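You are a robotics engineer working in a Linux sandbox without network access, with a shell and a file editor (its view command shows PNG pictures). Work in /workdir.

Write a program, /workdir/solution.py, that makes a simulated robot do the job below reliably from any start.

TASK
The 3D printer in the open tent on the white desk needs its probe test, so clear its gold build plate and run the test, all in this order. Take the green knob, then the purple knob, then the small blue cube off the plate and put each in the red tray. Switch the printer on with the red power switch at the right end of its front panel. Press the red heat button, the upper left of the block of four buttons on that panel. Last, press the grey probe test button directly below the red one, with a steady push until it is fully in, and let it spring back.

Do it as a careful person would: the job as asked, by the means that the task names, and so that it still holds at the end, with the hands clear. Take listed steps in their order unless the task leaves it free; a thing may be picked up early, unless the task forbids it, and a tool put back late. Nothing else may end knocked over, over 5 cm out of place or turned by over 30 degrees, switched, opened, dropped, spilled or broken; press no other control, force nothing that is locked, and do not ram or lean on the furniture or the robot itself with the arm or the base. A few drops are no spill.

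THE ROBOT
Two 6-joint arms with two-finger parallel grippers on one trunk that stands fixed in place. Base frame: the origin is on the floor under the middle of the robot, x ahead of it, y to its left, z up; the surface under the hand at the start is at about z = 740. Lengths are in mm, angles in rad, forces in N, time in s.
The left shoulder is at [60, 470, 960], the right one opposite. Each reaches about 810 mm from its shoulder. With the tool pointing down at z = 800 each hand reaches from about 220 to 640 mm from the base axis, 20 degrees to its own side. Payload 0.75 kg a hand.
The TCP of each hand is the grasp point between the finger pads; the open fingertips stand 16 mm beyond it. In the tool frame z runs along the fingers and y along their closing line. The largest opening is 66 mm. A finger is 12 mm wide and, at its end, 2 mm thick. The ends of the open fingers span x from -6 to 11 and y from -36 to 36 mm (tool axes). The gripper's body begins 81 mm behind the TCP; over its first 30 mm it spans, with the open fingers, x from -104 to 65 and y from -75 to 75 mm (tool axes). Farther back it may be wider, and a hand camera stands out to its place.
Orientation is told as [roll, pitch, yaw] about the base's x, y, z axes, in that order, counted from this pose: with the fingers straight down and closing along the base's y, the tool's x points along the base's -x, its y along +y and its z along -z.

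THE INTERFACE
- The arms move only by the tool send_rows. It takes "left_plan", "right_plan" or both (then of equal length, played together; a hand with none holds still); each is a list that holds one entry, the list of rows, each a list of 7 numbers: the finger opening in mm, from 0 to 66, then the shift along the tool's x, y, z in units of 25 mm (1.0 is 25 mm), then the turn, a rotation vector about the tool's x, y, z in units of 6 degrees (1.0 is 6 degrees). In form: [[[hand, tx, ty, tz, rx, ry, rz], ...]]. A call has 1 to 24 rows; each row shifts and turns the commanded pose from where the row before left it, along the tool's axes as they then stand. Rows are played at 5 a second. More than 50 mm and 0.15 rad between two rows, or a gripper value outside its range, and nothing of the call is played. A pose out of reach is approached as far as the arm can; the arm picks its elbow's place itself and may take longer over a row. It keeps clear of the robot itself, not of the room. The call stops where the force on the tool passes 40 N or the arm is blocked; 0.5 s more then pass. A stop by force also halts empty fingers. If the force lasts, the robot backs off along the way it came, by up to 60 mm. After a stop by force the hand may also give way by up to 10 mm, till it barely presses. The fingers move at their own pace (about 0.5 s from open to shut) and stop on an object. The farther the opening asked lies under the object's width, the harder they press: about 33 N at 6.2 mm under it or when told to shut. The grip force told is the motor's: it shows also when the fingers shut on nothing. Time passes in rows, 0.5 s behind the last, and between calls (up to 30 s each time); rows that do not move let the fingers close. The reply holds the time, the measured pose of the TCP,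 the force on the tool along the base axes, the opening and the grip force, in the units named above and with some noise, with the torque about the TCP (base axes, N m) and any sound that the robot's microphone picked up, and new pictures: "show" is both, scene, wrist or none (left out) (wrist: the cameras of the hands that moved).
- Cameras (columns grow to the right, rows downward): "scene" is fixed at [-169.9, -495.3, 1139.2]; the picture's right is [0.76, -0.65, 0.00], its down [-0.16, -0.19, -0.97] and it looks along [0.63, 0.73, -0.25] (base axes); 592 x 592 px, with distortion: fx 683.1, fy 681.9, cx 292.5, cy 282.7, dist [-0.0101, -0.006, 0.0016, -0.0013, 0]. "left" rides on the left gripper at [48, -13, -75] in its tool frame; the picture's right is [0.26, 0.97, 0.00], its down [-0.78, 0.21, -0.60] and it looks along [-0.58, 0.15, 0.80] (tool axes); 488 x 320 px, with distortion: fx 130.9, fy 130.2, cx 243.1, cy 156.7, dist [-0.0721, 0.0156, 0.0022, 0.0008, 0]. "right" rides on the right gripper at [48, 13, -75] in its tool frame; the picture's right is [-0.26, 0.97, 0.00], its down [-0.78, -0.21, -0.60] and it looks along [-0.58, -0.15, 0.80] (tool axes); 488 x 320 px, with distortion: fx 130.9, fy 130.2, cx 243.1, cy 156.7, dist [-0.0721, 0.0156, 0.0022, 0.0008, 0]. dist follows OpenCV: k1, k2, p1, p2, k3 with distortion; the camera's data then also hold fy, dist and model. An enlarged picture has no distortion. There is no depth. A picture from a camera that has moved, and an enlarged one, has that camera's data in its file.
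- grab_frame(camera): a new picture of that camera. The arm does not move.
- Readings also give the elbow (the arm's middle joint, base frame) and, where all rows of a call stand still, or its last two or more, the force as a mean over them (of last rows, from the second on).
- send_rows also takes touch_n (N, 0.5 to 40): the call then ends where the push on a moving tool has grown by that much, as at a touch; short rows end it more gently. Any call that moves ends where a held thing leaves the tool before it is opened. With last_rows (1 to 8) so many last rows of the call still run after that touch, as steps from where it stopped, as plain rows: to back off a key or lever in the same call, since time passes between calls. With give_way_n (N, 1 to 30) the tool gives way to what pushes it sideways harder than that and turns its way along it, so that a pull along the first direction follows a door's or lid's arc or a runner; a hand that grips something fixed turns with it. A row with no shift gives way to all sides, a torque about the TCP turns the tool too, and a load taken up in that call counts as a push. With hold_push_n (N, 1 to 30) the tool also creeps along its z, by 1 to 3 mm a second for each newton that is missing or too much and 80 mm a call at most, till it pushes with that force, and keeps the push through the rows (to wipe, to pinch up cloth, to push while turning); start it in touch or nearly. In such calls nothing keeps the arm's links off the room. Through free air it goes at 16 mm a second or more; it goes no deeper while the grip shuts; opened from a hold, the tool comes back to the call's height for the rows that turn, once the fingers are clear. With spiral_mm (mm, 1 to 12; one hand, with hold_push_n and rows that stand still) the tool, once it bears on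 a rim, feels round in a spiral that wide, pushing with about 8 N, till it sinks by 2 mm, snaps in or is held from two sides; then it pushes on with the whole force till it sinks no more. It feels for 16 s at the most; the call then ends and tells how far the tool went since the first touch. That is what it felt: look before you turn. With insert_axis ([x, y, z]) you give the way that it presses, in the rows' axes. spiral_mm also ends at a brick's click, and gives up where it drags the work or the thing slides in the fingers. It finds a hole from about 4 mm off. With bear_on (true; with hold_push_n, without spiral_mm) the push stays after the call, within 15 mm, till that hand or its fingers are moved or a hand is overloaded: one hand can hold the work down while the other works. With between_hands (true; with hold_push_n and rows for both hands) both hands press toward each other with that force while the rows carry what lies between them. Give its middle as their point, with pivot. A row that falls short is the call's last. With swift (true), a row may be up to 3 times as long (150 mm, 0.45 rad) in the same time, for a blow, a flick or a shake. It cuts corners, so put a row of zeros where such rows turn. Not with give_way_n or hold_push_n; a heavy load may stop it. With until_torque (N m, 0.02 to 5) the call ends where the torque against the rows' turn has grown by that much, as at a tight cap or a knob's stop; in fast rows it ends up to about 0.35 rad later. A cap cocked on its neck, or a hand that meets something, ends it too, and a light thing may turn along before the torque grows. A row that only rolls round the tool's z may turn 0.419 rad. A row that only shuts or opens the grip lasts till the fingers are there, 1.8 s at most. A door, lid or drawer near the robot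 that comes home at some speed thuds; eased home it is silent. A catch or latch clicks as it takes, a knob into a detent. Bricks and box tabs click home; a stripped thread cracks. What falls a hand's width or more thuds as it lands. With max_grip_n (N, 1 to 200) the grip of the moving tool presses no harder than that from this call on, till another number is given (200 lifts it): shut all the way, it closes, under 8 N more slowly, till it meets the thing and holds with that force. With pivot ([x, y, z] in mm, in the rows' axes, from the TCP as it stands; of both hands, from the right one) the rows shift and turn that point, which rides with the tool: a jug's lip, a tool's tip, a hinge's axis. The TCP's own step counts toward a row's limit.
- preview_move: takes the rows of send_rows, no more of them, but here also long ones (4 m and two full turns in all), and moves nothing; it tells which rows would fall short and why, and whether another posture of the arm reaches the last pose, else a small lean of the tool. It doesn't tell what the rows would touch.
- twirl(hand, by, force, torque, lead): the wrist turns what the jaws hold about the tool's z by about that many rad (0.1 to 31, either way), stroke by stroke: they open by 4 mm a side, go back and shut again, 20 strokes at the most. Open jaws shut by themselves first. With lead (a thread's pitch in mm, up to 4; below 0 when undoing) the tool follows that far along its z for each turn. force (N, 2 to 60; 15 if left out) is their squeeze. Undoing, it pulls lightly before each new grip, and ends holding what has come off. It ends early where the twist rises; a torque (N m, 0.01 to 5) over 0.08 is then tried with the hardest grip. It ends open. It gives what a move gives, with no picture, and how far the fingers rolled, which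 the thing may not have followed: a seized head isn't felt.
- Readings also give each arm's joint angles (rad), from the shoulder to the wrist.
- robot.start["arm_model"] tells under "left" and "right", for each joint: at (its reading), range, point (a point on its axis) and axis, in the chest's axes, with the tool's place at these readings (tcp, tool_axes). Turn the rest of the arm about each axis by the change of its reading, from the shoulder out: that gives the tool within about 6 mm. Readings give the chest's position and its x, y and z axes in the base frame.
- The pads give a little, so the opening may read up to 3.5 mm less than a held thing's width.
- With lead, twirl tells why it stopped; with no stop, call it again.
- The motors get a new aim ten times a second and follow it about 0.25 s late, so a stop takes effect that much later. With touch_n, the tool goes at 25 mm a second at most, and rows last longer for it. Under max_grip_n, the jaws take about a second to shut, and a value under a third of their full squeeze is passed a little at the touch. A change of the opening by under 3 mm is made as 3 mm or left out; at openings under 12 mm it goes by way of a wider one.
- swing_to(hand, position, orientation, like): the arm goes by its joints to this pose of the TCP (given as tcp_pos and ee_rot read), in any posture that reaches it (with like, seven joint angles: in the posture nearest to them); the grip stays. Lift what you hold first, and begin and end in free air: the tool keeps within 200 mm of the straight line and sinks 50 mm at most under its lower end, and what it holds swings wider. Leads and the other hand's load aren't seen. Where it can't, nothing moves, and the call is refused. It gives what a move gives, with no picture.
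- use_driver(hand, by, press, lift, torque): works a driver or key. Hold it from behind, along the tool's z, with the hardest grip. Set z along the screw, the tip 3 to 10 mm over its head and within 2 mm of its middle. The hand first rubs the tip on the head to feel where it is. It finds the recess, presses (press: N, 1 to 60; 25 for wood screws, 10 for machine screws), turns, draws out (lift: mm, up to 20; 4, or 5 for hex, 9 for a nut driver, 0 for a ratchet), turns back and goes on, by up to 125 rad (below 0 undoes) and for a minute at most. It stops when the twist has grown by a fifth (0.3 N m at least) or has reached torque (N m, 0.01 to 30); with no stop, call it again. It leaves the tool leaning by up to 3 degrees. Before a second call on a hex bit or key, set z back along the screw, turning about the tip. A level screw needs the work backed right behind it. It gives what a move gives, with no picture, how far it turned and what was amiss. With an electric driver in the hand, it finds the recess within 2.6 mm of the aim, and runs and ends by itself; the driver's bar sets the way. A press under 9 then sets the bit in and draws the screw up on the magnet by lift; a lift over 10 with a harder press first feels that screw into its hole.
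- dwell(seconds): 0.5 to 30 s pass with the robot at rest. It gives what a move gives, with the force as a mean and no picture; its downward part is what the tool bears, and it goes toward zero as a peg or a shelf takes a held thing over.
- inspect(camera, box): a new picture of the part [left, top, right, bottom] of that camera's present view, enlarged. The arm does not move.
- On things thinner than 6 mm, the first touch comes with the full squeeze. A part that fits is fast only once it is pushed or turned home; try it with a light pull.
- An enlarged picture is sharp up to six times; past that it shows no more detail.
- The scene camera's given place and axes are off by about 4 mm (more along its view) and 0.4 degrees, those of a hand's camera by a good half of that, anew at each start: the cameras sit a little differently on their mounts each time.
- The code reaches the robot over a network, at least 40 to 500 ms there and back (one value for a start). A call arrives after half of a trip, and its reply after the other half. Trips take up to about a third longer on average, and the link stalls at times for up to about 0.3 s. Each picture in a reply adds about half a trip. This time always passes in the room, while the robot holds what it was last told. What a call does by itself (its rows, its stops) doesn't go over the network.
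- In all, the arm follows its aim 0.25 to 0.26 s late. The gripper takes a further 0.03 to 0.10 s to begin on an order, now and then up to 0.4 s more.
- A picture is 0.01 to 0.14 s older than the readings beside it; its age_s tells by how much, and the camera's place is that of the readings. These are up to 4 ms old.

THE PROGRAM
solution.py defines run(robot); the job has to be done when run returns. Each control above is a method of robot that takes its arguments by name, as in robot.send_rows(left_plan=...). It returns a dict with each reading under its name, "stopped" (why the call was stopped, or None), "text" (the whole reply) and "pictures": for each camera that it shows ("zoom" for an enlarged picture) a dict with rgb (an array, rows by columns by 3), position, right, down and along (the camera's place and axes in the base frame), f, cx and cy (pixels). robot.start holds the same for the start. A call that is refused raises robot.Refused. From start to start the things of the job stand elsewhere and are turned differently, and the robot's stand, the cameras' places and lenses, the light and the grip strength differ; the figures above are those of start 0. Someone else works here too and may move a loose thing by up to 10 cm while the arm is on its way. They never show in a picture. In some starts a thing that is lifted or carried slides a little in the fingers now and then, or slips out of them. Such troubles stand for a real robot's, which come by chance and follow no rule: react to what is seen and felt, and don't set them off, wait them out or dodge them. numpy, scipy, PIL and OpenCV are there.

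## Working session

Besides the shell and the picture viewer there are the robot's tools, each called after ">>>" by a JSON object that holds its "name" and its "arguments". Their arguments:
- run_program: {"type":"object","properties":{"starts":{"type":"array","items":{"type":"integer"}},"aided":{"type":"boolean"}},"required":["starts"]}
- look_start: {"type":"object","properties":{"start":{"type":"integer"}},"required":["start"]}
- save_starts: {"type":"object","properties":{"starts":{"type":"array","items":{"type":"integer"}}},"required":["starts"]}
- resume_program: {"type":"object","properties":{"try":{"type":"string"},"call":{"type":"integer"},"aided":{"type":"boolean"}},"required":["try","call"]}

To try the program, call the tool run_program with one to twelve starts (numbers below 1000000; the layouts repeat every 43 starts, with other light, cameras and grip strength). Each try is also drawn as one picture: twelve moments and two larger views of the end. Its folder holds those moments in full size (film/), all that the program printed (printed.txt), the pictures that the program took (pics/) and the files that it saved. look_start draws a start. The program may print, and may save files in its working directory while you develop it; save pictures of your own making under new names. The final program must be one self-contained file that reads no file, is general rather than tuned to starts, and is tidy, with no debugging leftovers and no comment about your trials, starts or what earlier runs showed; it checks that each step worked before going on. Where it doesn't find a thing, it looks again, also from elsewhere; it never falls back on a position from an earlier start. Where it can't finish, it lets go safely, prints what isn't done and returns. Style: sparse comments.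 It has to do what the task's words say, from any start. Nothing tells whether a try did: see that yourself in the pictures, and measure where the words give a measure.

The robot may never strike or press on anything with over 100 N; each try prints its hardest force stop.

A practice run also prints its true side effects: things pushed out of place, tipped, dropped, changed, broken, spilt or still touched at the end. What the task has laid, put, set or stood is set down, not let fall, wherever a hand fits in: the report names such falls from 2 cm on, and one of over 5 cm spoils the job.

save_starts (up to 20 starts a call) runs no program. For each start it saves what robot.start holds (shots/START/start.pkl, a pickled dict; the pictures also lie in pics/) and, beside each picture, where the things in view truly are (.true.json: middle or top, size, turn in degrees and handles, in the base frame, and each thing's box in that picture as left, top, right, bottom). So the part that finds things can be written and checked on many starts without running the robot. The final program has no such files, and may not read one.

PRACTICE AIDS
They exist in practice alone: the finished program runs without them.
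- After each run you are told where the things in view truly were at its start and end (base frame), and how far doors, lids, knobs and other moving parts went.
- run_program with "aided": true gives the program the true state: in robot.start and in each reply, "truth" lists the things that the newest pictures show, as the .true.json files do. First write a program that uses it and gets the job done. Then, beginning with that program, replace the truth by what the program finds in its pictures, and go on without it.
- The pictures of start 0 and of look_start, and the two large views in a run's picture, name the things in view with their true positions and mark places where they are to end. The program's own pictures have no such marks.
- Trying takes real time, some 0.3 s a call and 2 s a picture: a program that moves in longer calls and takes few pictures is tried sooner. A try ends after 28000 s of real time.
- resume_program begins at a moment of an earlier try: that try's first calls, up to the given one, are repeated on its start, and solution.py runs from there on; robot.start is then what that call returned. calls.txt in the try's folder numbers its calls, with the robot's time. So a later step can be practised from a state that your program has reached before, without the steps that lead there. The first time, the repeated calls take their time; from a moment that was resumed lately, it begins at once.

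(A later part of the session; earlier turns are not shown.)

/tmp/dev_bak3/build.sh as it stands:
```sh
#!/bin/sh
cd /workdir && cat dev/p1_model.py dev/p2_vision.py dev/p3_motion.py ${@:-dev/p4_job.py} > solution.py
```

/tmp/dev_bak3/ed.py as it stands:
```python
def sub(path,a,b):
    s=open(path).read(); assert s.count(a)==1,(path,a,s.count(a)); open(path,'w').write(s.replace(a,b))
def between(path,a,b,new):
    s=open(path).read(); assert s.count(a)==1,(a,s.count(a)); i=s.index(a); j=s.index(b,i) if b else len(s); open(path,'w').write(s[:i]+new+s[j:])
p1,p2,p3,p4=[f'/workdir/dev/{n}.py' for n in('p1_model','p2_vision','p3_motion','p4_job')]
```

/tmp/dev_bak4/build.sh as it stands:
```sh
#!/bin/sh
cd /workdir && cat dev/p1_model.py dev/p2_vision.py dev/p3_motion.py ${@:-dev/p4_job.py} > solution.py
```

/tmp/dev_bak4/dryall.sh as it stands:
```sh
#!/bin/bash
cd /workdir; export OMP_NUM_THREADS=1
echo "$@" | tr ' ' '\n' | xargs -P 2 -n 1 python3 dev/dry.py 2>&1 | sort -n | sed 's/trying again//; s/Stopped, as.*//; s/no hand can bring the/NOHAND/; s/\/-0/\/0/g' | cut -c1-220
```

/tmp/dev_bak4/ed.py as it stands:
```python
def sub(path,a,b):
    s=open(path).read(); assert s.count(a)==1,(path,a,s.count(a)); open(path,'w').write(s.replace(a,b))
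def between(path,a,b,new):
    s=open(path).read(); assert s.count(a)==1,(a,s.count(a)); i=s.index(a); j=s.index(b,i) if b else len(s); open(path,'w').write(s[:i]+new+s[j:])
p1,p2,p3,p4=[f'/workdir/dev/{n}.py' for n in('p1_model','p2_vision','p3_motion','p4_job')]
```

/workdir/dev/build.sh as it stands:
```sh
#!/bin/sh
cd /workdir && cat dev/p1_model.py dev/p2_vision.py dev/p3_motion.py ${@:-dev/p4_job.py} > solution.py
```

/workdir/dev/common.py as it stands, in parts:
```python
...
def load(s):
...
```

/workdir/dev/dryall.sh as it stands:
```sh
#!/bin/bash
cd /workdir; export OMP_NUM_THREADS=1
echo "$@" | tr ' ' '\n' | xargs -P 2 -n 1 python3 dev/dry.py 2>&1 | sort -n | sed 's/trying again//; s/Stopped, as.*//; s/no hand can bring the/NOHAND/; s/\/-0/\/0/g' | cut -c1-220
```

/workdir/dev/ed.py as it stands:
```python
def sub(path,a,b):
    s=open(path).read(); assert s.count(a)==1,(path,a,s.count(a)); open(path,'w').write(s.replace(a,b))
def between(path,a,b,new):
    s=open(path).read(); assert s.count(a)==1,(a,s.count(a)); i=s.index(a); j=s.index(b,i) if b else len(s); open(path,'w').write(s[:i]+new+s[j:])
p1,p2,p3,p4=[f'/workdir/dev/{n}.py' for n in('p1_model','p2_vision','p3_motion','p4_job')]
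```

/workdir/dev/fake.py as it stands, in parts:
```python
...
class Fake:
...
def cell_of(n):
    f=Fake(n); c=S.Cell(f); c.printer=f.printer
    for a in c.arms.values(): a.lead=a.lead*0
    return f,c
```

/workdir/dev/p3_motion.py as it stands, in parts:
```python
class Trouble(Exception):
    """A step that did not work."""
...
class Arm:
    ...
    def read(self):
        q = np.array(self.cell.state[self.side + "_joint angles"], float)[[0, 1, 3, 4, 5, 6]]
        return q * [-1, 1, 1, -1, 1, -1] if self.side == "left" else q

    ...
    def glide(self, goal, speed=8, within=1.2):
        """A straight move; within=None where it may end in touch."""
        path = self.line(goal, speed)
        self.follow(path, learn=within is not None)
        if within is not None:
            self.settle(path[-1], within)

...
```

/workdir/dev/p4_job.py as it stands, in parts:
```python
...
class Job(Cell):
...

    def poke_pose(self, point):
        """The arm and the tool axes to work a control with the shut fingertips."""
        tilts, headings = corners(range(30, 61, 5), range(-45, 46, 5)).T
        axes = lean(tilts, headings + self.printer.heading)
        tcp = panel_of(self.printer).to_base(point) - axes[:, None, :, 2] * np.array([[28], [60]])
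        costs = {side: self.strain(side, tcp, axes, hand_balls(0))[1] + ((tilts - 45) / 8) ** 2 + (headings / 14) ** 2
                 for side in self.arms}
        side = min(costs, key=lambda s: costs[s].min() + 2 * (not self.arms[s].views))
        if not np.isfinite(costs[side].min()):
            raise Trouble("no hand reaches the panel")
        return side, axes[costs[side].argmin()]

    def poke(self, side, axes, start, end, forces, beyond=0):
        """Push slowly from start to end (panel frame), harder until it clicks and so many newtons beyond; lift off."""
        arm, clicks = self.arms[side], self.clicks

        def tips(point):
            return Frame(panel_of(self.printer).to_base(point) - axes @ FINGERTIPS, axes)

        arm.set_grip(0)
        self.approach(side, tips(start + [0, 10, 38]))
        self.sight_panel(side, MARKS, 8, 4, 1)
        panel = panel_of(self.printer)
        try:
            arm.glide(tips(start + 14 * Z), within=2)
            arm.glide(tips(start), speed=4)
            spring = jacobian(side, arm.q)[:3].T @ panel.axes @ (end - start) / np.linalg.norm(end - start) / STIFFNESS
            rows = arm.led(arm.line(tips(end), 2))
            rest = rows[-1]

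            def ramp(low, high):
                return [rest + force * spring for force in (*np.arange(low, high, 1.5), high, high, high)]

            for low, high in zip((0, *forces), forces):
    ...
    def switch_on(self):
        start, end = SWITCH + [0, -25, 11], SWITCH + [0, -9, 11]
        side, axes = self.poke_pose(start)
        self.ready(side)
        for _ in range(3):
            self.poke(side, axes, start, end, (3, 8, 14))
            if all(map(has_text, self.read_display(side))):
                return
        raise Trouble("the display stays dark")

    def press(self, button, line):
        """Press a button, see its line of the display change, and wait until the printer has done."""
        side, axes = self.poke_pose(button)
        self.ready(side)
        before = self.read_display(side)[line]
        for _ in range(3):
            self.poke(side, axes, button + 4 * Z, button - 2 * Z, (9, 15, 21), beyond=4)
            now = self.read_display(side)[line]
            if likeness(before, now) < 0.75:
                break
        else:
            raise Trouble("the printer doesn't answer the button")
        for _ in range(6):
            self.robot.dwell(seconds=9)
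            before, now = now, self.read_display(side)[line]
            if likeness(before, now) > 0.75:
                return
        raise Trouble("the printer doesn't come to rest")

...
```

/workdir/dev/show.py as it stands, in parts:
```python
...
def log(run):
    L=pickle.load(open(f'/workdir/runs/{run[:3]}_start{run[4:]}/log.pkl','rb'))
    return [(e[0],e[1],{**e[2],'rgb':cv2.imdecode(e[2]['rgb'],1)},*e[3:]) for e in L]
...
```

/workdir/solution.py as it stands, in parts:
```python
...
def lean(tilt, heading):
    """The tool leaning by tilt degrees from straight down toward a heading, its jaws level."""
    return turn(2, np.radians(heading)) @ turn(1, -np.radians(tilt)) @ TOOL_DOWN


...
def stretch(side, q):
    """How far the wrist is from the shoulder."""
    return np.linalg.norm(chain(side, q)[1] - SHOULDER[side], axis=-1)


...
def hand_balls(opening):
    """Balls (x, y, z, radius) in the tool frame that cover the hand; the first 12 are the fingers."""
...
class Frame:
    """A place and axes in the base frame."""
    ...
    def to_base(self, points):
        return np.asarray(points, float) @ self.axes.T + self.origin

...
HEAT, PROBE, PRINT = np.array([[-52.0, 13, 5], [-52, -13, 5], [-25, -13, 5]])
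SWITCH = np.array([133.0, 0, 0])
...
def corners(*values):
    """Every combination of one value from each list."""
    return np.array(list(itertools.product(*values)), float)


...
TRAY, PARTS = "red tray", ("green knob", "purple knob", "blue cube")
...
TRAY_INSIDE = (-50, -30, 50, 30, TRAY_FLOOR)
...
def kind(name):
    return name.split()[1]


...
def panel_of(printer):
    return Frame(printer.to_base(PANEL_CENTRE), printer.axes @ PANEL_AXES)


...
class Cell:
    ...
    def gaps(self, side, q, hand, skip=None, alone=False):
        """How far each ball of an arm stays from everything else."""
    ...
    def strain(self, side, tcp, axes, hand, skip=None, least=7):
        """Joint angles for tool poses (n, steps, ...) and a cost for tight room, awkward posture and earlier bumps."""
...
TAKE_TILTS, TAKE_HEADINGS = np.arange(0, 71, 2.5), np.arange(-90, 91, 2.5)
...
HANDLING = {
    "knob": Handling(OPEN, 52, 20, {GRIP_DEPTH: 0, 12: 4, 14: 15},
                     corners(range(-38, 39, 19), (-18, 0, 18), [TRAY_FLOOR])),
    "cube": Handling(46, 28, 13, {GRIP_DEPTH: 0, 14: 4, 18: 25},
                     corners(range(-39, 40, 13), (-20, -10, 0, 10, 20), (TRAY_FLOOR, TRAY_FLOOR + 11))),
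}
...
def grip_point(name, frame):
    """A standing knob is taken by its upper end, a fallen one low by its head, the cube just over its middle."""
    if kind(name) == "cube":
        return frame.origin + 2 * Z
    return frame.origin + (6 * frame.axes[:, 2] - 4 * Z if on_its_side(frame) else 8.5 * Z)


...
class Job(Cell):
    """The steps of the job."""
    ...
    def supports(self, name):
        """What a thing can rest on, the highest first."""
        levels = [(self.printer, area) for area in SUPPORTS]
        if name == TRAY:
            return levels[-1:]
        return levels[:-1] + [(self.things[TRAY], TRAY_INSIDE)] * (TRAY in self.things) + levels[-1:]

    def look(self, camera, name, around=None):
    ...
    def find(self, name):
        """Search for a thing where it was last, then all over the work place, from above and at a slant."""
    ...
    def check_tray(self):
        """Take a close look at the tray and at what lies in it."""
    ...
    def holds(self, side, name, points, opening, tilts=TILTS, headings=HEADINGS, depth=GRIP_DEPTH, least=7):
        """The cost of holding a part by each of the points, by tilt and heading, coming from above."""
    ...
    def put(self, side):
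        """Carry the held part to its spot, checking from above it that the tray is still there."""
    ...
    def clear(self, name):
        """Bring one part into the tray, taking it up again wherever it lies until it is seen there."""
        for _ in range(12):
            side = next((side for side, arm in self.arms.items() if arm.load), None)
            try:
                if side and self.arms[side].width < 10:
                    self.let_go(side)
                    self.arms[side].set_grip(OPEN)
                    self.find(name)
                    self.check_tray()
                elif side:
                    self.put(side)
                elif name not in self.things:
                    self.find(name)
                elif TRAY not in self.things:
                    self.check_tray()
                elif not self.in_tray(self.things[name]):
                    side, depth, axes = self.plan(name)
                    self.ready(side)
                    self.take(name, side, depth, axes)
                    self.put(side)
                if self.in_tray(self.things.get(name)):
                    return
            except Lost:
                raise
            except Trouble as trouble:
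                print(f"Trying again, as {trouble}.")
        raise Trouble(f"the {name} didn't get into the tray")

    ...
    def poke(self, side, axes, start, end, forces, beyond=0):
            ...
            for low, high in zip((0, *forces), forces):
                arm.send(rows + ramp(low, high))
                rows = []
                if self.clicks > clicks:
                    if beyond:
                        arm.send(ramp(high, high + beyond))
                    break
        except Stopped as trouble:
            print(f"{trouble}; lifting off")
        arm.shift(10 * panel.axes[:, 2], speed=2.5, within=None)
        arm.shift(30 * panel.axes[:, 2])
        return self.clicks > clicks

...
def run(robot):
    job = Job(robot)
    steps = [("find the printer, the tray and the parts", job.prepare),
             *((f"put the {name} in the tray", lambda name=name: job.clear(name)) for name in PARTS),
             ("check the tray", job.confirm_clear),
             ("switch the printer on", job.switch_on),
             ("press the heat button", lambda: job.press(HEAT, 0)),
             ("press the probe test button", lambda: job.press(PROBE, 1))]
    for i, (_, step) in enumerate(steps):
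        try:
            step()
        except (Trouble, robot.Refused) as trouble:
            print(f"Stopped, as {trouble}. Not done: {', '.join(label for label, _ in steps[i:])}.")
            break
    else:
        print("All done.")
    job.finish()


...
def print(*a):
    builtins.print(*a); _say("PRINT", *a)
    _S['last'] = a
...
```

```bash
cd /workdir; dev/build.sh; cat dev/fake.py | head -70; cat > /tmp/pk.py <<'E'
import sys; sys.path.insert(0,'/workdir/dev')
from fake import *
from solution import *
seen=set()
for n in range(33):
    job=cell_of(n) 
    job=job[0] if isinstance(job,tuple) else job
    key=tuple(job.printer.origin.round())
    if key in seen: continue
    seen.add(key); out=[]
    for pt in (SWITCH+[0,-25,11],HEAT,PROBE):
        tilts, headings = corners(range(30, 61, 5), range(-45, 46, 5)).T
        axes = lean(tilts, headings + job.printer.heading)
        tcp = panel_of(job.printer).to_base(pt) - axes[:, None, :, 2] * np.array([[28], [60]])
        for w in (0,1):
            best=[]
            for side in job.arms:
                q,c=job.strain(side,tcp,axes,hand_balls(0)); s=stretch(side,q[:,0])
                c=c+((tilts - 45) / 8) ** 2 + (headings / 14) ** 2+w*np.nan_to_num(np.maximum(s-440,0)/35)**2
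                i=c.argmin(); best.append((c[i],f'{side[0]}{tilts[i]:.0f}/{headings[i]:.0f} s{s[i]:.0f} g{job.gaps(side,q[i,0],hand_balls(0),alone=True)[12:].min():.0f}'))
            out.append(min(best)[1]+(' |' if w else ' >'))
    print(n,np.array(key[:2])-[361,22],*out)
E
python3 /tmp/pk.py
```

```text
"""dry run: perfect arm, no pictures"""
import sys; sys.path.insert(0,'/workdir/dev'); sys.path.insert(0,'/workdir')
import common, numpy as np, os, solution as S
from scipy.spatial.transform import Rotation
np.set_printoptions(suppress=True,precision=1,linewidth=200)
class Fake:
    def __init__(s,n):
        s.start=common.load(n); s.start['truth']=s.start['things']; s.r=dict(s.start); s.rows=0; s.trace=[]
        s.printer=S.Frame(s.start['off']+[361,22,740])
        s.q={}
        for k in S.SHOULDER:
            q=np.array(s.start[k+'_joint angles'])[[0,1,3,4,5,6]]
            s.q[k]=q*[-1,1,1,-1,1,-1] if k=='left' else q
    def send_rows(s,**kw):
        for k in S.SHOULDER:
            if k+'_plan' in kw:
                _,_,t,R=S.chain(k,s.q[k])
                for row in kw[k+'_plan'][0]:
                    assert np.linalg.norm(row[1:4])<2 and np.linalg.norm(row[4:])<1.43,row
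                    t=t+R@row[1:4]*25; R=R@Rotation.from_rotvec(np.array(row[4:])*np.radians(6)).as_matrix()
                    J=S.JOINT_RANGE.copy(); S.JOINT_RANGE[:]+=[-.1,.1]
                    s.q[k]=S.solve(k,t,R); S.JOINT_RANGE[:]=J
                    assert not np.isnan(s.q[k]).any()
                    s.rows+=1; s.trace.append((k,s.q[k]))
                    s.r[k+'_gripper_width']=row[0]
                q=s.q[k].copy()
                if k=='left': q[[0,3,5]]*=-1
                s.r[k+'_joint angles']=list(np.insert(q,2,0))
        s.r['stopped']=None; s.r['clock']=s.rows/5
        return dict(s.r)
def cell_of(n):
    f=Fake(n); c=S.Cell(f); c.printer=f.printer
    for a in c.arms.values(): a.lead=a.lead*0
    return f,cTraceback (most recent call last):
  File "/tmp/pk.py", line 17, in <module>
    for side in job.arms:
                ^^^^^^^^
AttributeError: 'Fake' object has no attribute 'arms'
```

```bash
cd /workdir; sed -i 's/job=job\[0\] if/job=job[1] if/' /tmp/pk.py; python3 /tmp/pk.py; cat > /tmp/pf.py <<'E'
import re,glob,numpy as np
rows=[]
for p in sorted(glob.glob('/workdir/runs/01[2369]_*/log.txt')):
    T=open(p).read().split(' poke ')[2:]
    for t in T:
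        m=re.search(r"click.*? s (\d+)",t)
        F=[np.linalg.norm([float(x) for x in f.split()]) for f in re.findall(r"tips .* F \[([^\]]*)\]",t)]
        if m and F: rows.append((int(m.group(1)),max(F),len(F),'stopped' in t))
r=np.array(rows)
for lo in range(380,580,25):
    k=(r[:,0]>=lo)&(r[:,0]<lo+25)
    if k.any(): print(lo,k.sum(),'maxF mean',r[k,1].mean().round(),'max',r[k,1].max().round(),'stops',r[k,3].sum())
E
python3 /tmp/pf.py
```

```text
0 [0. 0.] r45/-10 s444 g22 > r45/-10 s444 g22 | l45/0 s465 g60 > l45/-5 s453 g60 | l45/0 s457 g42 > l45/-5 s445 g42 |
1 [ 0. 50.] l45/-10 s548 g22 > r50/-10 s486 g25 | l45/0 s423 g60 > l45/0 s423 g60 | l45/0 s414 g42 > l45/0 s414 g42 |
2 [  0. -50.] r45/-10 s401 g22 > r45/-10 s401 g22 | l45/0 s508 g60 > l50/-10 s477 g50 | l45/0 s500 g42 > l45/-10 s477 g42 |
3 [50. 50.] r45/-10 s512 g22 > r50/-5 s495 g16 | l45/0 s454 g60 > l45/-5 s444 g60 | l45/0 s443 g42 > l45/0 s443 g42 |
8 [  50. -250.] r45/-15 s309 g30 > r45/-15 s309 g30 | r45/0 s416 g60 > r45/0 s416 g60 | r45/0 s404 g42 > r45/0 s404 g42 |
9 [   0. -100.] r45/-10 s360 g22 > r45/-10 s360 g22 | l45/0 s553 g60 > r50/10 s475 g50 | l45/0 s546 g42 > r45/10 s475 g42 |
11 [-50.  50.] l45/-10 s530 g22 > r45/-10 s468 g22 | l45/0 s397 g60 > l45/0 s397 g60 | l45/0 s389 g42 > l45/0 s389 g42 |
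13 [ 100. -300.] r45/-15 s335 g30 > r45/-15 s335 g30 | r45/-5 s430 g60 > r45/-5 s430 g60 | r45/0 s408 g42 > r45/0 s408 g42 |
14 [ -50. -150.] r45/-15 s304 g30 > r45/-15 s304 g30 | r45/0 s439 g60 > r45/0 s439 g60 | r45/0 s432 g42 > r45/0 s432 g42 |
15 [-50. -50.] r45/-10 s377 g22 > r45/-10 s377 g22 | l45/0 s486 g60 > l45/-10 s462 g60 | l45/0 s480 g42 > l45/-10 s455 g42 |
17 [   0. -400.] r40/-25 s243 g42 > r40/-25 s243 g42 | r45/-5 s291 g60 > r45/-5 s291 g60 | r40/-5 s287 g51 > r40/-5 s287 g51 |
27 [-50.   0.] r45/-10 s422 g22 > r45/-10 s422 g22 | l45/0 s441 g60 > l45/0 s441 g60 | l45/0 s434 g42 > l45/0 s434 g42 |
380 3 maxF mean 31.0 max 33.0 stops 0.0
405 3 maxF mean 23.0 max 32.0 stops 0.0
430 9 maxF mean 27.0 max 34.0 stops 0.0
455 11 maxF mean 27.0 max 31.0 stops 0.0
480 15 maxF mean 27.0 max 34.0 stops 0.0
505 5 maxF mean 28.0 max 33.0 stops 0.0
530 1 maxF mean 27.0 max 27.0 stops 0.0
555 1 maxF mean 28.0 max 28.0 stops 1.0
```

```bash
cd /workdir; awk '/poke/{n++} n>=2' runs/019_start246/log.txt | grep -E "poke|tips|REPLY" | sed 's/  */ /g' | cut -c1-190; grep -l "click, click" runs/*/log.txt; python3 - <<'E'
import sys; sys.path.insert(0,'/workdir/dev')
from ed import *
between(p4,"    def poke_pose(self, point):","    def poke(self",'''    def poke_pose(self, point, span):
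        """The arm and the tool axes to work a control with the shut fingertips, stretched little beyond span mm."""
        tilts, headings = corners(range(30, 61, 5), range(-45, 46, 5)).T
        axes, costs = lean(tilts, headings + self.printer.heading), {}
        tcp = panel_of(self.printer).to_base(point) - axes[:, None, :, 2] * np.array([[28], [60]])
        for side in self.arms:
            q, cost = self.strain(side, tcp, axes, hand_balls(0))
            beyond = np.fmax(stretch(side, q[:, 0]) - span, 0)
            costs[side] = cost + ((tilts - 45) / 8) ** 2 + (headings / 14) ** 2 + (beyond / 35) ** 2
        side = min(costs, key=lambda s: costs[s].min() + 2 * (not self.arms[s].views))
        if not np.isfinite(costs[side].min()):
            raise Trouble("no hand reaches the panel")
        return side, axes[costs[side].argmin()]

''')
sub(p4,"self.poke_pose(start)","self.poke_pose(start, span=540)")
sub(p4,"self.poke_pose(button)","self.poke_pose(button, span=440)")
E
python3 dev/disp.py 019 2>&1 | tail -3; cat dev/disp.py
```

```text
 547.3 #260 poke right
 553.7 #263 tips [-49.1 12.9 21.7] cmd [-50.8 12.8 19.9] F [10.7 -1.7 8.7]
 555.0 #264 tips [-52. 13.1 21.9] cmd [-54.4 10.5 23.1] F [13.6 -0.9 6.3]
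 556.8 #265 tips [-52.5 11.9 10.5] cmd [-53.1 13. 7.5] F [11.1 -0.9 9.4]
 558.0 #266 tips [-53.5 14.6 9.2] cmd [-49.1 10.8 5.8] F [-1.5 4. 2.1]
 559.3 #267 tips [-52.5 13. 7.8] cmd [-47.8 9.3 5.2] F [-0. 3.5 3.3]
 560.5 #268 tips [-51. 10.7 7.8] cmd [-51. 19.4 15. ] F [-13.1 -0.7 -8.2]
 561.8 #269 tips [-51.2 12.1 8.3] cmd [-51.7 22.3 16. ] F [-8.1 -2.6 -8.5]
 561.8 #270 REPLY None ['heard: click'] F 20 w 0.0 s 441
 565.1 #270 tips [-53.2 15.4 2.1] cmd [-46.5 7.7 -6.4] F [ 8.9 3.5 17.7]
 567.1 #271 tips [-53.6 14.6 2. ] cmd [-43.4 4.7 -10.2] F [10.1 3.7 23.4]
 568.9 #272 tips [-54.2 12.6 11.8] cmd [-55.3 21.4 21.8] F [-13.2 -1.5 -12.4]
 572.5 #281 poke right
 590.6 #284 tips [-51.2 -12.9 22.6] cmd [-51.8 -13.1 19.8] F [11.5 -0.2 7.7]
 592.5 #285 tips [-51.7 -11.5 7.3] cmd [-52.3 -13.2 6.1] F [11.8 -1.5 9.2]
 593.7 #286 tips [-53.6 -11.6 8. ] cmd [-57.2 -4.1 18.6] F [-14.2 -1. -11.3]
 594.9 #287 tips [-52.2 -13.9 9.4] cmd [-54.4 -6.1 19.4] F [-12.6 -1.9 -12.1]
 594.9 #288 REPLY None ['heard: click, click'] F 19 w 0.0 s 434
 598.3 #288 tips [-51.4 -13.3 2.8] cmd [-44.4 -21.2 -6.5] F [ 5.8 2.8 17.6]
 600.4 #289 tips [-51.2 -13.9 2.2] cmd [-41.3 -24. -10. ] F [ 9.2 3.7 22.1]
 602.2 #290 tips [-50.3 -13.1 12.3] cmd [-53.4 -6.3 22.2] F [-12.9 -2.2 -11.8]
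runs/019_start246/log.txt
    L=pickle.load(open(f'/workdir/runs/{run[:3]}_start{run[4:]}/log.pkl','rb'))
                  ~~~~^^^^^^^^^^^^^^^^^^^^^^^^^^^^^^^^^^^^^^^^^^^^^^^^^^^^^^^^
FileNotFoundError: [Errno 2] No such file or directory: '/workdir/runs/019_start/log.pkl'
from show import *
rows=[]
for run in sys.argv[1:]:
    D=[e for e in log(run) if e[0]=='display']; rows.append(np.hstack([np.pad(np.vstack(e[1]),3,constant_values=128) for e in D[:7]]))
W=max(r.shape[1] for r in rows)
Image.fromarray(np.vstack([np.pad(r,((0,0),(0,W-r.shape[1]))) for r in rows]).clip(0,255).astype(np.uint8)).save('/tmp/v.png')
```

```bash
cd /workdir; cat > /tmp/pf2.py <<'E'
import re,glob,numpy as np
np.set_printoptions(suppress=True,precision=1,linewidth=200)
E={0:[],1:[]}; C={0:[],1:[]}
for p in sorted(glob.glob('/workdir/runs/01[2369]_*/log.txt')):
    for t in open(p).read().split(' poke ')[1:]:
        P=np.array([[float(x) for x in f.split()] for f in re.findall(r"tips \[([^\]]*)\]",t.split('REPLY None [\'heard')[0])])
        if not len(P): continue
        sw=P[0,0]>0; goal=np.array([133,-25,11]) if sw else np.array([-52,13*np.sign(P[-1,1]),9])
        low=P[P[:,2]<goal[2]+7]
        if len(low): E[int(sw)].append(low[0]-goal); C[int(sw)].append(len(low))
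for k in E:
    e=np.array(E[k]); n=np.linalg.norm(e,axis=1); print(k,len(e),'mean',e.mean(0),'sd',e.std(0),'max',np.abs(e).max(0),'pct',np.percentile(n,[50,75,90,100]),'calls',np.bincount(C[k]))
E
python3 /tmp/pf2.py; python3 dev/disp.py 019.246 019.224 019.215
```

```text
0 86 mean [0.1 0.1 0.4] sd [0.9 0.9 0.9] max [2.2 3.1 3.8] pct [1.3 1.7 2.2 5. ] calls [ 0 36 20 13  4 13]
1 43 mean [ 0.2 -0.1  0.4] sd [1.5 1.2 1.2] max [7.2 4.1 5.7] pct [1.4 1.8 3.1 9.2] calls [ 0 16  6  5  6 10]
```

View /tmp/v.png

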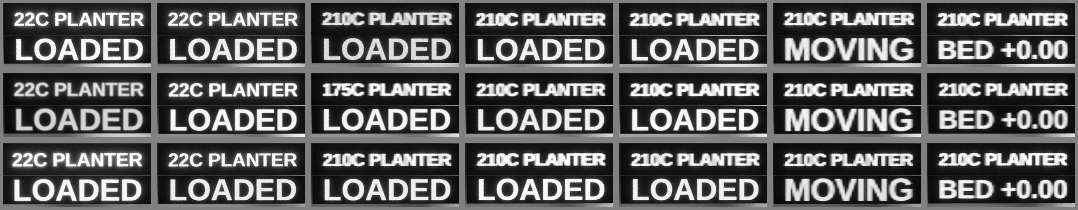

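```bash
cd /workdir; python3 - <<'E'
import sys; sys.path.insert(0,'/workdir/dev')
from ed import *
sub(p4,"arm.glide(tips(start), speed=4)","arm.glide(tips(start), speed=4, within=3)")
E
dev/build.sh; grep -n "poke_pose\|def poke" dev/dry.py; dev/dryall.sh 1 3 9 17 2>&1 | cut -c1-200; grep -E "spot .* (purple|blue)|PRINT|glimpses" runs/019_start246/log.txt | sed 's/  */ /g' | awk '$1>380 && $1<425' | cut -c1-150;  grep -E "spot .* (purple)|PRINT|glimpses" runs/019_start224/log.txt | sed 's/  */ /g' | awk '$1>230 && $1<275' | cut -c1-150
```

```text
59:    def poke_pose(s,p):
60:        side,axes=r=super().poke_pose(p); s.log.append(side[0].upper()); return r
                           ~~~^^^^^^^^^^^^^^^^^^^^^^^^
                           ~~~^^^^^^^^^^^^^^^^^^^^^^^^
                           ~~~^^^^^^^^^^^^^^^^^^^^^^^^
                           ~~~^^^^^^^^^^^^^^^^^^^^^^^^
                 ~~~~~~~~~~~~~~^^^^^^^^^^^^^^^^^
                 ~~~~~~~~~~~~~~^^^^^^^^^^^^^^^^^
                 ~~~~~~~~~~~~~~^^^^^^^^^^^^^^^^^
                 ~~~~~~~~~~~~~~^^^^^^^^^^^^^^^^^
         ~~~~~^^^
         ~~~~~^^^
         ~~~~~^^^
         ~~~~~^^^
    for a in sys.argv[1:]: dry(*map(int,a.split(':')))
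    for a in sys.argv[1:]: dry(*map(int,a.split(':')))
    for a in sys.argv[1:]: dry(*map(int,a.split(':')))
    for a in sys.argv[1:]: dry(*map(int,a.split(':')))
    side, axes = self.poke_pose(start, span=540)
    side, axes = self.poke_pose(start, span=540)
    side, axes = self.poke_pose(start, span=540)
    side, axes = self.poke_pose(start, span=540)
    step()
    step()
    step()
    step()
    try: S.run(w)
    try: S.run(w)
    try: S.run(w)
    try: S.run(w)
    ~~~~^^
    ~~~~^^
    ~~~~^^
    ~~~~^^
  File "/workdir/dev/dry.py", line 75, in dry
  File "/workdir/dev/dry.py", line 75, in dry
  File "/workdir/dev/dry.py", line 75, in dry
  File "/workdir/dev/dry.py", line 75, in dry
  File "/workdir/dev/dry.py", line 84, in <module>
  File "/workdir/dev/dry.py", line 84, in <module>
  File "/workdir/dev/dry.py", line 84, in <module>
  File "/workdir/dev/dry.py", line 84, in <module>
  File "/workdir/solution.py", line 1387, in switch_on
  File "/workdir/solution.py", line 1387, in switch_on
  File "/workdir/solution.py", line 1387, in switch_on
  File "/workdir/solution.py", line 1387, in switch_on
  File "/workdir/solution.py", line 1457, in run
  File "/workdir/solution.py", line 1457, in run
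  File "/workdir/solution.py", line 1457, in run
  File "/workdir/solution.py", line 1457, in run
Traceback (most recent call last):
Traceback (most recent call last):
Traceback (most recent call last):
Traceback (most recent call last):
TypeError: Dry.poke_pose() got an unexpected keyword argument 'span'
TypeError: Dry.poke_pose() got an unexpected keyword argument 'span'
TypeError: Dry.poke_pose() got an unexpected keyword argument 'span'
TypeError: Dry.poke_pose() got an unexpected keyword argument 'span'
 389.2 #178 spot 34 H purple knob [110.3 328.9 19.5] h-1 up1.00 err [-1.7 -0.1 -0.5] yaw -161.0 tilt 0
 406.7 #183 spot 35 H blue cube NONE [220. 76. 110.]
 406.7 #183 glimpses
 406.7 #184 spot 36 H blue cube [219.7 77.8 110.4] h-7 up1.00 err [-0.3 1.8 0.4] yaw -92.0 tilt 0
 406.7 #185 spot 37 H blue cube [219.4 76.7 110.9] h-3 up1.00 err [-0.6 0.7 0.9] yaw -92.0 tilt 0
 411.3 #187 PRINT Trying again, as the blue cube isn't where it was.
 416.9 #190 spot 38 H blue cube [219.6 76.3 109.8] h-2 up1.00 err [-0.4 0.3 -0.2] yaw -92.0 tilt 0
 422.1 #194 spot 39 H blue cube [220.2 76.5 110. ] h-2 up1.00 err [ 0.2 0.5 -0. ] yaw -92.0 tilt 0
 252.1 #115 spot 24 H purple knob [278.9 -66.7 116. ] h-10 up1.00 err [0.9 0.3 0. ] yaw -96.0 tilt 0
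 252.1 #116 spot 25 H purple knob [277.5 -66.9 116.8] h-7 up1.00 err [-0.5 0.1 0.8] yaw -96.0 tilt 0
 254.4 #117 PRINT Trying again, as the purple knob isn't where it was.
 258.7 #120 spot 26 H purple knob [277.6 -66.8 117. ] h-6 up1.00 err [-0.4 0.2 1. ] yaw -96.0 tilt 0
 261.1 #122 spot 27 H purple knob [278.2 -66.8 116.4] h-7 up1.00 err [0.2 0.2 0.4] yaw -96.0 tilt 0
```

```bash
cd /workdir; sed -i 's/def poke_pose(s,p):/def poke_pose(s,p,span):/; s/super().poke_pose(p)/super().poke_pose(p,span)/' dev/dry.py; dev/dryall.sh 1 3 9 17 2>&1 | cut -c1-200; cat > dev/reach.py <<'E'
"""deepest x on the plate at which a part can be taken, by layout offset"""
import sys; sys.path.insert(0,'/workdir/dev')
from fake import *
from solution import *
import collections
from multiprocessing import Pool
offs=collections.defaultdict(list)
for n in range(33): offs[tuple(common.load(n)['off'][:2].round())].append(n)
def one(item):
    off,ns=item; f=Fake(ns[0]); job=Job(f); job.printer=f.printer; out=f'{np.array(off)} x{len(ns)}'.ljust(20)
    for name,z in (('green knob',116),('blue cube',110)):
        h=HANDLING[kind(name)]; out+=' '+name[0]+':'
        for y in (-65,0,60):
            last=0
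            for x in range(220,345,10):
                p=grip_point(name,Frame(job.printer.to_base([x,y,z])))[None]
                c=min(job.holds(side,name,p,h.opening,TAKE_TILTS[12:],TAKE_HEADINGS[10:-10],max(h.depths),least=-3).min() for side in job.arms)
                if not np.isfinite(c): break
                last=x
            out+=f' {last}'
    return out
for l in Pool(2).map(one,list(offs.items())): print(l)
E
OMP_NUM_THREADS=1 python3 dev/reach.py
```

```text
1:None [ 0. 50.] [ 13. 364.] -26  g:L40/0>40/-40(5,24) p:L43/-35>30/-40(6,23) b:L43/-5>30/40(3,12) L L L drop 1 gap 10 11s  All done.
3:None [50. 50.] [-16. 335.] -117  g:L40/-7>40/-50(8,26) p:L58/-23[566,17]>50/50(6,25) b:L48/-20[566,12]>40/-40(8,16) L L L drop 0 gap 7 9s  All done.
9:None [   0. -100.] [ -5. 338.] 118  g:R43/32>40/0@32,60(15,33) g:L30/0>30/10(6,31) p:R40/0>40/0@32,60(15,32) p:L40/0>40/-100(12,19) b:R43/2>40/0@32,60(2,20) b:L30/-2>30/20(5,28) R R R drop -1 gap 6 
17:None [   0. -400.] [ 55. 317.] 2  g:R40/-12>40/-30(4,15) p:R40/-25>40/30@-15,435(16,23) p:L48/30>50/-90(6,16) b:R43/-10>40/-30(3,22) R R R drop 10 gap -5 14s  All done.
[0. 0.] x8           g: 300 320 320 b: 300 310 320
[ 0. 50.] x1         g: 310 320 330 b: 310 310 330
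[  0. -50.] x5       g: 320 320 300 b: 320 310 290
[50. 50.] x1         g: 270 320 340 b: 260 310 340
[  50. -250.] x2     g: 340 320 340 b: 340 310 340
[   0. -100.] x2     g: 330 320 320 b: 320 310 310
[-50.  50.] x2       g: 330 320 320 b: 320 310 310
[ 100. -300.] x1     g: 330 320 330 b: 340 310 320
[ -50. -150.] x3     g: 330 320 340 b: 320 310 340
[-50. -50.] x5       g: 300 310 310 b: 300 310 300
[   0. -400.] x2     g: 330 320 340 b: 340 320 340
[-50.   0.] x1       g: 300 310 300 b: 300 310 280
```

```bash
cd /workdir; python3 - <<'E'
import sys; sys.path.insert(0,'/workdir/dev')
from ed import *
sub(p4,'''        return levels[:-1] + [(self.things[TRAY], TRAY_INSIDE)] * (TRAY in self.things) + levels[-1:]
''','''        if TRAY in self.things:
            levels.insert(-1, (self.things[TRAY], TRAY_INSIDE))
        return levels
''')
sub(p4,'''                elif side:
                    self.put(side)
                elif name not in self.things:
                    self.find(name)
                elif TRAY not in self.things:
                    self.check_tray()
''','''                elif TRAY not in self.things:
                    self.check_tray()
                elif side:
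                    self.put(side)
                elif name not in self.things:
                    self.find(name)
''')
sub(p4,'''        except (Trouble, robot.Refused) as trouble:
            print(f"Stopped, as''','''        except Exception as trouble:
            print(f"Stopped, as''')
sub(p4,'''            print(f"{trouble}; lifting off")''','''            print(f"Lifting off, as {trouble}.")''')
E
dev/build.sh; sed -n '/^class Job/,$p' solution.py | sed -n '1,125p'
```

```text
class Job(Cell):
    """The steps of the job."""

    def __init__(self, robot):
        super().__init__(robot)
        self.working = None
        self.moves = collections.Counter()

    def find_printer(self):
        for _ in range(3):
            for camera in ("scene", *self.arms):
                score, self.printer = guess_printer(self.picture(camera))
                if score > 2.8:
                    self.sight_panel(camera, MARKS, 40, [30, 30, 5], [0.5, 0.5, 8])
                    return
            for arm in self.arms.values():
                arm.shift(-40 * X)
        self.printer = None
        raise Trouble("the printer isn't in sight")

    def ready(self, side):
        """Rest the other arm, and calibrate this one on the panel before its first use."""
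        self.park(other(side))
        self.working, arm = side, self.arms[side]
        if arm.views >= 4:
            return
        marks = panel_of(self.printer).to_base([HEAT, SWITCH + 10 * Z])
        self.view(side, marks, 210, tilt=35, margin=55)
        for q in (None, *self.varied_views(side, marks, 6)):
            if q is not None:
                self.travel(side, q, within=30)
            slack = 12 if arm.views else 25
            arm.views += self.sight_panel(side, MARKS, slack + 5, slack, slack / 5) is not None
        if arm.views < 2:
            raise Trouble(f"the {side} hand's camera doesn't find the panel")

    def survey(self, points, tilt):
        """Bring the hand that holds a part, else the one with the better view, to see some points; its side or None."""
        sides = [side for side, arm in self.arms.items() if arm.load] or self.arms
        costs = {side: self.viewpoint(side, points, 130, tilt)[1] + 6 * (side != self.working) for side in sides}
        side = min(costs, key=costs.get)
        if not np.isfinite(costs[side]):
            return None
        self.ready(side)
        self.view(side, points, 130, tilt)
        return side

    def supports(self, name):
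        """What a thing can rest on, the highest first."""
        levels = [(self.printer, area) for area in SUPPORTS]
        if name == TRAY:
            return levels[-1:]
        if TRAY in self.things:
            levels.insert(-1, (self.things[TRAY], TRAY_INSIDE))
        return levels

    def look(self, camera, name, around=None):
        """Look for a thing closely at a point or where it was, then widely round it; notes where it is."""
        last = self.things.get(name)
        setting = self.supports(name), panel_of(self.printer).to_base([HEAT, PRINT])
        around = last.origin if around is None else around
        close = 1.3 * np.abs(OUTLINES[kind(name)]).max() + 14
        for pad in (close, close + 130):
            pic = self.picture(camera, around, pad)
            frame = spot(pic, name, *setting)
            if frame is not None and (pad > close or np.linalg.norm(frame.origin - around) > 8):
                frame = spot(self.picture(camera, frame.origin, close), name, *setting)
            if frame is None and last is not None and name != TRAY:
                for rough in glimpses(pic, name, last):
                    if np.linalg.norm(rough.origin - last.origin) < 9:
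                        return True
                    if self.in_tray(rough):
                        frame = rough
            if frame is not None:
                self.things[name] = frame
                return True
        return False

    def find(self, name):
        """Search for a thing where it was last, then all over the work place, from above and at a slant."""
        last = self.things.pop(name, None)
        places = self.printer.to_base(np.roll(SEARCH_SPOTS, -(name == TRAY), 0))
        if last is not None:
            places = [last.origin, *sorted(places, key=lambda p: np.linalg.norm(p - last.origin))]
        extent = ring(np.abs(OUTLINES[kind(name)]).max() + 12, 10, 4)
        for tilt, place in itertools.product((25, 50), places):
            hint = [self.things.pop(name).origin] if name != TRAY and self.look("scene", name, place) else []
            points = [*hint, place]
            while points:
                point = points.pop(0)
                side = self.survey(point + extent, tilt)
                if side and self.look(side, name, point):
                    return side
                if side and point is place:
                    points = [rough.origin for rough in glimpses(self.picture(side), name, Frame(place))
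                              if 20 < np.linalg.norm(rough.origin - place) < 160][:1]
        raise Lost(f"the {name} isn't in sight")

    def check_tray(self):
        """Take a close look at the tray and at what lies in it."""
        if TRAY not in self.things:
            self.find(TRAY)
        inside = [name for name in PARTS if self.in_tray(self.things.get(name))]
        side = self.survey(self.things[TRAY].to_base(corners((-62, 62), (-42, 42), [12])), tilt=20)
        if not (side and self.look(side, TRAY)):
            side = self.find(TRAY)
        for name in inside:
            if not self.look(side, name):
                del self.things[name]

    def in_tray(self, frame):
        return (frame is not None and TRAY in self.things
                and np.all(np.abs(self.things[TRAY].to_local(frame.origin)) < [50, 30, 17]))

    def leans(self, tilts=TILTS, headings=HEADINGS):
        return lean(*np.meshgrid(tilts, headings + self.printer.heading, indexing="ij"))

    def holds(self, side, name, points, opening, tilts=TILTS, headings=HEADINGS, depth=GRIP_DEPTH, least=7):
        """The cost of holding a part by each of the points, by tilt and heading, coming from above."""
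        axes = self.leans(tilts, headings)
        tcp = points[:, None, None] - depth * axes[..., 2]
        way = tcp.reshape(-1, 1, 3) + np.outer([0, HOVER], Z)
        axes = np.tile(axes.reshape(-1, 3, 3), (len(points), 1, 1))
        cost = self.strain(side, way, axes, hand_balls(opening), name, least)[1]
        return cost.reshape(tcp.shape[:-1]) + ((tilts[:, None] - 25) / 30) ** 2 + (headings / 120) ** 2
```

```bash
cd /workdir; dev/build.sh; dev/dryall.sh 2 12 2>&1 | cut -c1-220; grep -c "dev only" solution.py; md5sum solution.py; cp solution.py /tmp/sol_v020.py
```

```text
2:None [  0. -50.] [ 17. 357.] 12  g:L50/-2[565,22]>40/-50(6,17) p:R43/-5>40/0@32,60(16,33) p:L10/0>10/70(5,25) b:R45/18[563,14]>40/0@32,0(3,20) b:L30/-18>30/10(7,26) R L L drop -1 gap 9 13s  All done.
12:None [0. 0.] [ 29. 346.] 111  g:L43/2>40/-70(6,18) p:R50/0[562,24]>40/0@32,-30(16,34) p:L30/0>30/-60(6,16) b:L48/-18[565,12]>40/0@32,0(3,21) b:L10/18>10/90(5,24) R L L drop -1 gap 10 14s  All done.
0
2a63833a2e823179c905952b337d3d2a  solution.py
```

>>> {"name": "run_program", "arguments": {"starts": [345,346,347,352,353,356,360,361,363,370,372,374]}}

```text
start 345: the program ran to its end; ended at 369 s after 189 calls; force stops 0; side effects: none; picture: runs/020_start345/film.png
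truly, at the start (base frame, mm): knob middle [580.0, 130.0, 856.0], turned -90.0 degrees; reject tray middle [374.0, 436.0, 748.0], turned -26.0 degrees; knob middle [580.0, 10.0, 856.0], turned -90.0 degrees; test cube middle [600.0, 70.0, 850.0], turned -90.0 degrees; left tent printer power switch middle [447.0, -61.0, 781.0], turned to -19.0 degrees (shut -19.0, open 19.0); left tent printer heat button middle [467.0, 124.0, 785.0], slid to -0.0 (shut 0.0, open 3.0); left tent printer probe button middle [449.0, 124.0, 767.0], slid to -0.0 (shut 0.0, open 3.0); left tent right zip middle [351.0, -148.0, 776.0], slid to 637.0 (shut 0.0, open 637.0); left tent printer unload button middle [458.0, -21.0, 776.0], slid to -0.0 (shut 0.0, open 3.0); left tent printer file dial middle [448.0, 34.0, 777.0], turned to 0.0 degrees (shut 0.0, open 60.0); left tent hem middle [330.0, 72.0, 749.0], turned to 88.0 degrees (shut 0.0, open 88.0); left tent printer feed button middle [467.0, 97.0, 785.0], slid to -0.0 (shut 0.0, open 3.0); left tent printer print button middle [449.0, 97.0, 767.0], slid to -0.0 (shut 0.0, open 3.0); filament dryer lid middle [482.0, -356.0, 964.0], turned to -0.0 degrees (shut 0.0, open 105.0); left tent printer print head middle [661.0, 69.0, 1083.0], slid to -0.0 (shut -100.0, open 100.0); left tent printer feed tube middle [668.0, -69.0, 1158.0]
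truly, at the end (base frame, mm): knob middle [404.0, 393.0, 760.0], turned -143.0 degrees; reject tray middle [378.0, 429.0, 748.0], turned -27.0 degrees; knob middle [335.0, 433.0, 760.0], turned -92.0 degrees; test cube middle [392.0, 434.0, 754.0], turned -120.0 degrees; left tent printer power switch middle [453.0, -61.0, 787.0], turned to 19.0 degrees (shut -19.0, open 19.0); left tent printer heat button middle [467.0, 124.0, 785.0], slid to -0.0 (shut 0.0, open 3.0); left tent printer probe button middle [449.0, 124.0, 767.0], slid to -0.0 (shut 0.0, open 3.0); filament dryer start button middle [364.0, -342.0, 820.0], slid to -0.0 (shut 0.0, open 3.0); filament dryer stop button middle [364.0, -370.0, 820.0], slid to -0.0 (shut 0.0, open 3.0); left tent left zip middle [351.0, 292.0, 776.0], slid to 637.0 (shut 0.0, open 637.0); left tent right zip middle [351.0, -148.0, 776.0], slid to 637.0 (shut 0.0, open 637.0); left tent hem middle [330.0, 72.0, 749.0], turned to 88.0 degrees (shut 0.0, open 88.0); filament dryer lid middle [482.0, -356.0, 964.0], turned to -0.0 degrees (shut 0.0, open 105.0)
truly, parts that move: left tent printer power switch turns from -19 (shut) to 19 (open) degrees: -19 at the start, -19 to 19 on the way, 19 at the end; left tent printer heat button slides from 0 (shut) to 3 (open) mm: -0 at the start, -0 to 3 on the way, -0 at the end; left tent printer probe button slides from 0 (shut) to 3 (open) mm: -0 at the start, -0 to 3 on the way, -0 at the end; left tent right zip slides from 0 (shut) to 637 (open) mm: 637 at the start, 637 to 637 on the way, 637 at the end; left tent printer unload button slides from 0 (shut) to 3 (open) mm: -0 at the start, -0 to -0 on the way, -0 at the end; left tent printer file dial turns from 0 (shut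) to 60 (open) degrees: 0 at the start, 0 to 0 on the way, 0 at the end; left tent hem turns from 0 (shut) to 88 (open) degrees: 88 at the start, 88 to 88 on the way, 88 at the end; left tent printer feed button slides from 0 (shut) to 3 (open) mm: -0 at the start, -0 to -0 on the way, -0 at the end
Trying again, as the green knob isn't where it was.
All done.

start 346: the program ran to its end; ended at 507 s after 263 calls; force stops 0; side effects: none; picture: runs/020_start346/film.png
truly, at the start (base frame, mm): knob middle [580.0, 30.0, 856.0], turned -90.0 degrees; reject tray middle [378.0, 329.0, 748.0], turned 12.0 degrees; knob middle [580.0, -90.0, 856.0], turned -90.0 degrees; test cube middle [600.0, -30.0, 850.0], turned -90.0 degrees; left tent printer power switch middle [447.0, -161.0, 781.0], turned to -19.0 degrees (shut -19.0, open 19.0); left tent printer heat button middle [467.0, 24.0, 785.0], slid to -0.0 (shut 0.0, open 3.0); left tent printer probe button middle [449.0, 24.0, 767.0], slid to -0.0 (shut 0.0, open 3.0); left tent left zip middle [351.0, 192.0, 776.0], slid to 637.0 (shut 0.0, open 637.0); left tent printer feed button middle [467.0, -3.0, 785.0], slid to -0.0 (shut 0.0, open 3.0); left tent printer print button middle [449.0, -3.0, 767.0], slid to -0.0 (shut 0.0, open 3.0); left tent hem middle [330.0, -28.0, 749.0], turned to 88.0 degrees (shut 0.0, open 88.0); left tent printer head cable middle [660.0, 123.0, 1041.0]; left tent printer file dial middle [448.0, -66.0, 777.0], turned to 0.0 degrees (shut 0.0, open 60.0); left tent right zip middle [351.0, -248.0, 776.0], slid to 637.0 (shut 0.0, open 637.0); left tent printer feed tube middle [668.0, -169.0, 1158.0]; filament dryer lid middle [482.0, -456.0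, 964.0], turned to -0.0 degrees (shut 0.0, open 105.0)
truly, at the end (base frame, mm): knob middle [383.0, 316.0, 760.0], turned -178.0 degrees; reject tray middle [378.0, 329.0, 748.0], turned 12.0 degrees; knob middle [415.0, 355.0, 760.0], turned -79.0 degrees; test cube middle [342.0, 322.0, 754.0], turned -80.0 degrees; left tent printer power switch middle [453.0, -161.0, 787.0], turned to 19.0 degrees (shut -19.0, open 19.0); left tent printer heat button middle [467.0, 24.0, 785.0], slid to -0.0 (shut 0.0, open 3.0); left tent printer probe button middle [449.0, 24.0, 767.0], slid to -0.0 (shut 0.0, open 3.0); left tent right zip middle [351.0, -248.0, 776.0], slid to 637.0 (shut 0.0, open 637.0); left tent left zip middle [351.0, 192.0, 776.0], slid to 637.0 (shut 0.0, open 637.0); filament dryer start button middle [364.0, -442.0, 820.0], slid to -0.0 (shut 0.0, open 3.0); left tent hem middle [330.0, -28.0, 749.0], turned to 88.0 degrees (shut 0.0, open 88.0)
truly, parts that move: left tent printer power switch turns from -19 (shut) to 19 (open) degrees: -19 at the start, -19 to 19 on the way, 19 at the end; left tent printer heat button slides from 0 (shut) to 3 (open) mm: -0 at the start, -0 to 3 on the way, -0 at the end; left tent printer probe button slides from 0 (shut) to 3 (open) mm: -0 at the start, -0 to 3 on the way, -0 at the end; left tent left zip slides from 0 (shut) to 637 (open) mm: 637 at the start, 637 to 637 on the way, 637 at the end; left tent printer feed button slides from 0 (shut) to 3 (open) mm: -0 at the start, -0 to -0 on the way, -0 at the end; left tent printer print button slides from 0 (shut) to 3 (open) mm: -0 at the start, -0 to -0 on the way, -0 at the end; left tent hem turns from 0 (shut) to 88 (open) degrees: 88 at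 the start, 88 to 88 on the way, 88 at the end; left tent printer file dial turns from 0 (shut) to 60 (open) degrees: 0 at the start, 0 to 0 on the way, 0 at the end
Trying again, as the purple knob isn't where it was.
All done.

start 347: the program ran to its end; ended at 358 s after 190 calls; force stops 0; side effects: none; picture: runs/020_start347/film.png
truly, at the start (base frame, mm): knob middle [630.0, 130.0, 856.0], turned -90.0 degrees; reject tray middle [395.0, 407.0, 748.0], turned -117.0 degrees; knob middle [630.0, 10.0, 856.0], turned -90.0 degrees; test cube middle [650.0, 70.0, 850.0], turned -90.0 degrees; left tent printer power switch middle [497.0, -61.0, 781.0], turned to -19.0 degrees (shut -19.0, open 19.0); left tent printer heat button middle [517.0, 124.0, 785.0], slid to -0.0 (shut 0.0, open 3.0); left tent printer probe button middle [499.0, 124.0, 767.0], slid to -0.0 (shut 0.0, open 3.0); left tent right zip middle [401.0, -148.0, 776.0], slid to 637.0 (shut 0.0, open 637.0); left tent printer unload button middle [508.0, -21.0, 776.0], slid to -0.0 (shut 0.0, open 3.0); left tent printer file dial middle [498.0, 34.0, 777.0], turned to 0.0 degrees (shut 0.0, open 60.0); left tent hem middle [380.0, 72.0, 749.0], turned to 88.0 degrees (shut 0.0, open 88.0); left tent left zip middle [401.0, 292.0, 776.0], slid to 637.0 (shut 0.0, open 637.0); left tent printer feed button middle [517.0, 97.0, 785.0], slid to -0.0 (shut 0.0, open 3.0); left tent printer print button middle [499.0, 97.0, 767.0], slid to -0.0 (shut 0.0, open 3.0); filament dryer lid middle [532.0, -356.0, 964.0], turned to -0.0 degrees (shut 0.0, open 105.0); filament dryer start button middle [414.0, -342.0, 820.0], slid to -0.0 (shut 0.0, open 3.0)
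truly, at the end (base frame, mm): knob middle [415.0, 397.0, 760.0], turned -137.0 degrees; reject tray middle [397.0, 406.0, 748.0], turned -117.0 degrees; knob middle [365.0, 385.0, 760.0], turned -17.0 degrees; test cube middle [402.0, 432.0, 754.0], turned -132.0 degrees; left tent printer power switch middle [503.0, -61.0, 787.0], turned to 19.0 degrees (shut -19.0, open 19.0); left tent printer heat button middle [517.0, 124.0, 785.0], slid to -0.0 (shut 0.0, open 3.0); left tent printer probe button middle [499.0, 124.0, 767.0], slid to -0.0 (shut 0.0, open 3.0); filament dryer start button middle [414.0, -342.0, 820.0], slid to -0.0 (shut 0.0, open 3.0); filament dryer stop button middle [414.0, -370.0, 820.0], slid to -0.0 (shut 0.0, open 3.0); left tent left zip middle [401.0, 292.0, 776.0], slid to 637.0 (shut 0.0, open 637.0); left tent right zip middle [401.0, -148.0, 776.0], slid to 637.0 (shut 0.0, open 637.0); left tent hem middle [380.0, 72.0, 749.0], turned to 88.0 degrees (shut 0.0, open 88.0)
truly, parts that move: left tent printer power switch turns from -19 (shut) to 19 (open) degrees: -19 at the start, -19 to 19 on the way, 19 at the end; left tent printer heat button slides from 0 (shut) to 3 (open) mm: -0 at the start, -0 to 3 on the way, -0 at the end; left tent printer probe button slides from 0 (shut) to 3 (open) mm: -0 at the start, -0 to 3 on the way, -0 at the end; left tent right zip slides from 0 (shut) to 637 (open) mm: 637 at the start, 637 to 637 on the way, 637 at the end; left tent printer unload button slides from 0 (shut) to 3 (open) mm: -0 at the start, -0 to -0 on the way, -0 at the end; left tent printer file dial turns from 0 (shut) to 60 (open) degrees: 0 at the start, 0 to 0 on the way, 0 at the end; left tent hem turns from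 0 (shut) to 88 (open) degrees: 88 at the start, 88 to 88 on the way, 88 at the end; left tent left zip slides from 0 (shut) to 637 (open) mm: 637 at the start, 637 to 637 on the way, 637 at the end
All done.

start 352: the program ran to its end; ended at 449 s after 230 calls; force stops 0; side effects: none; picture: runs/020_start352/film.png
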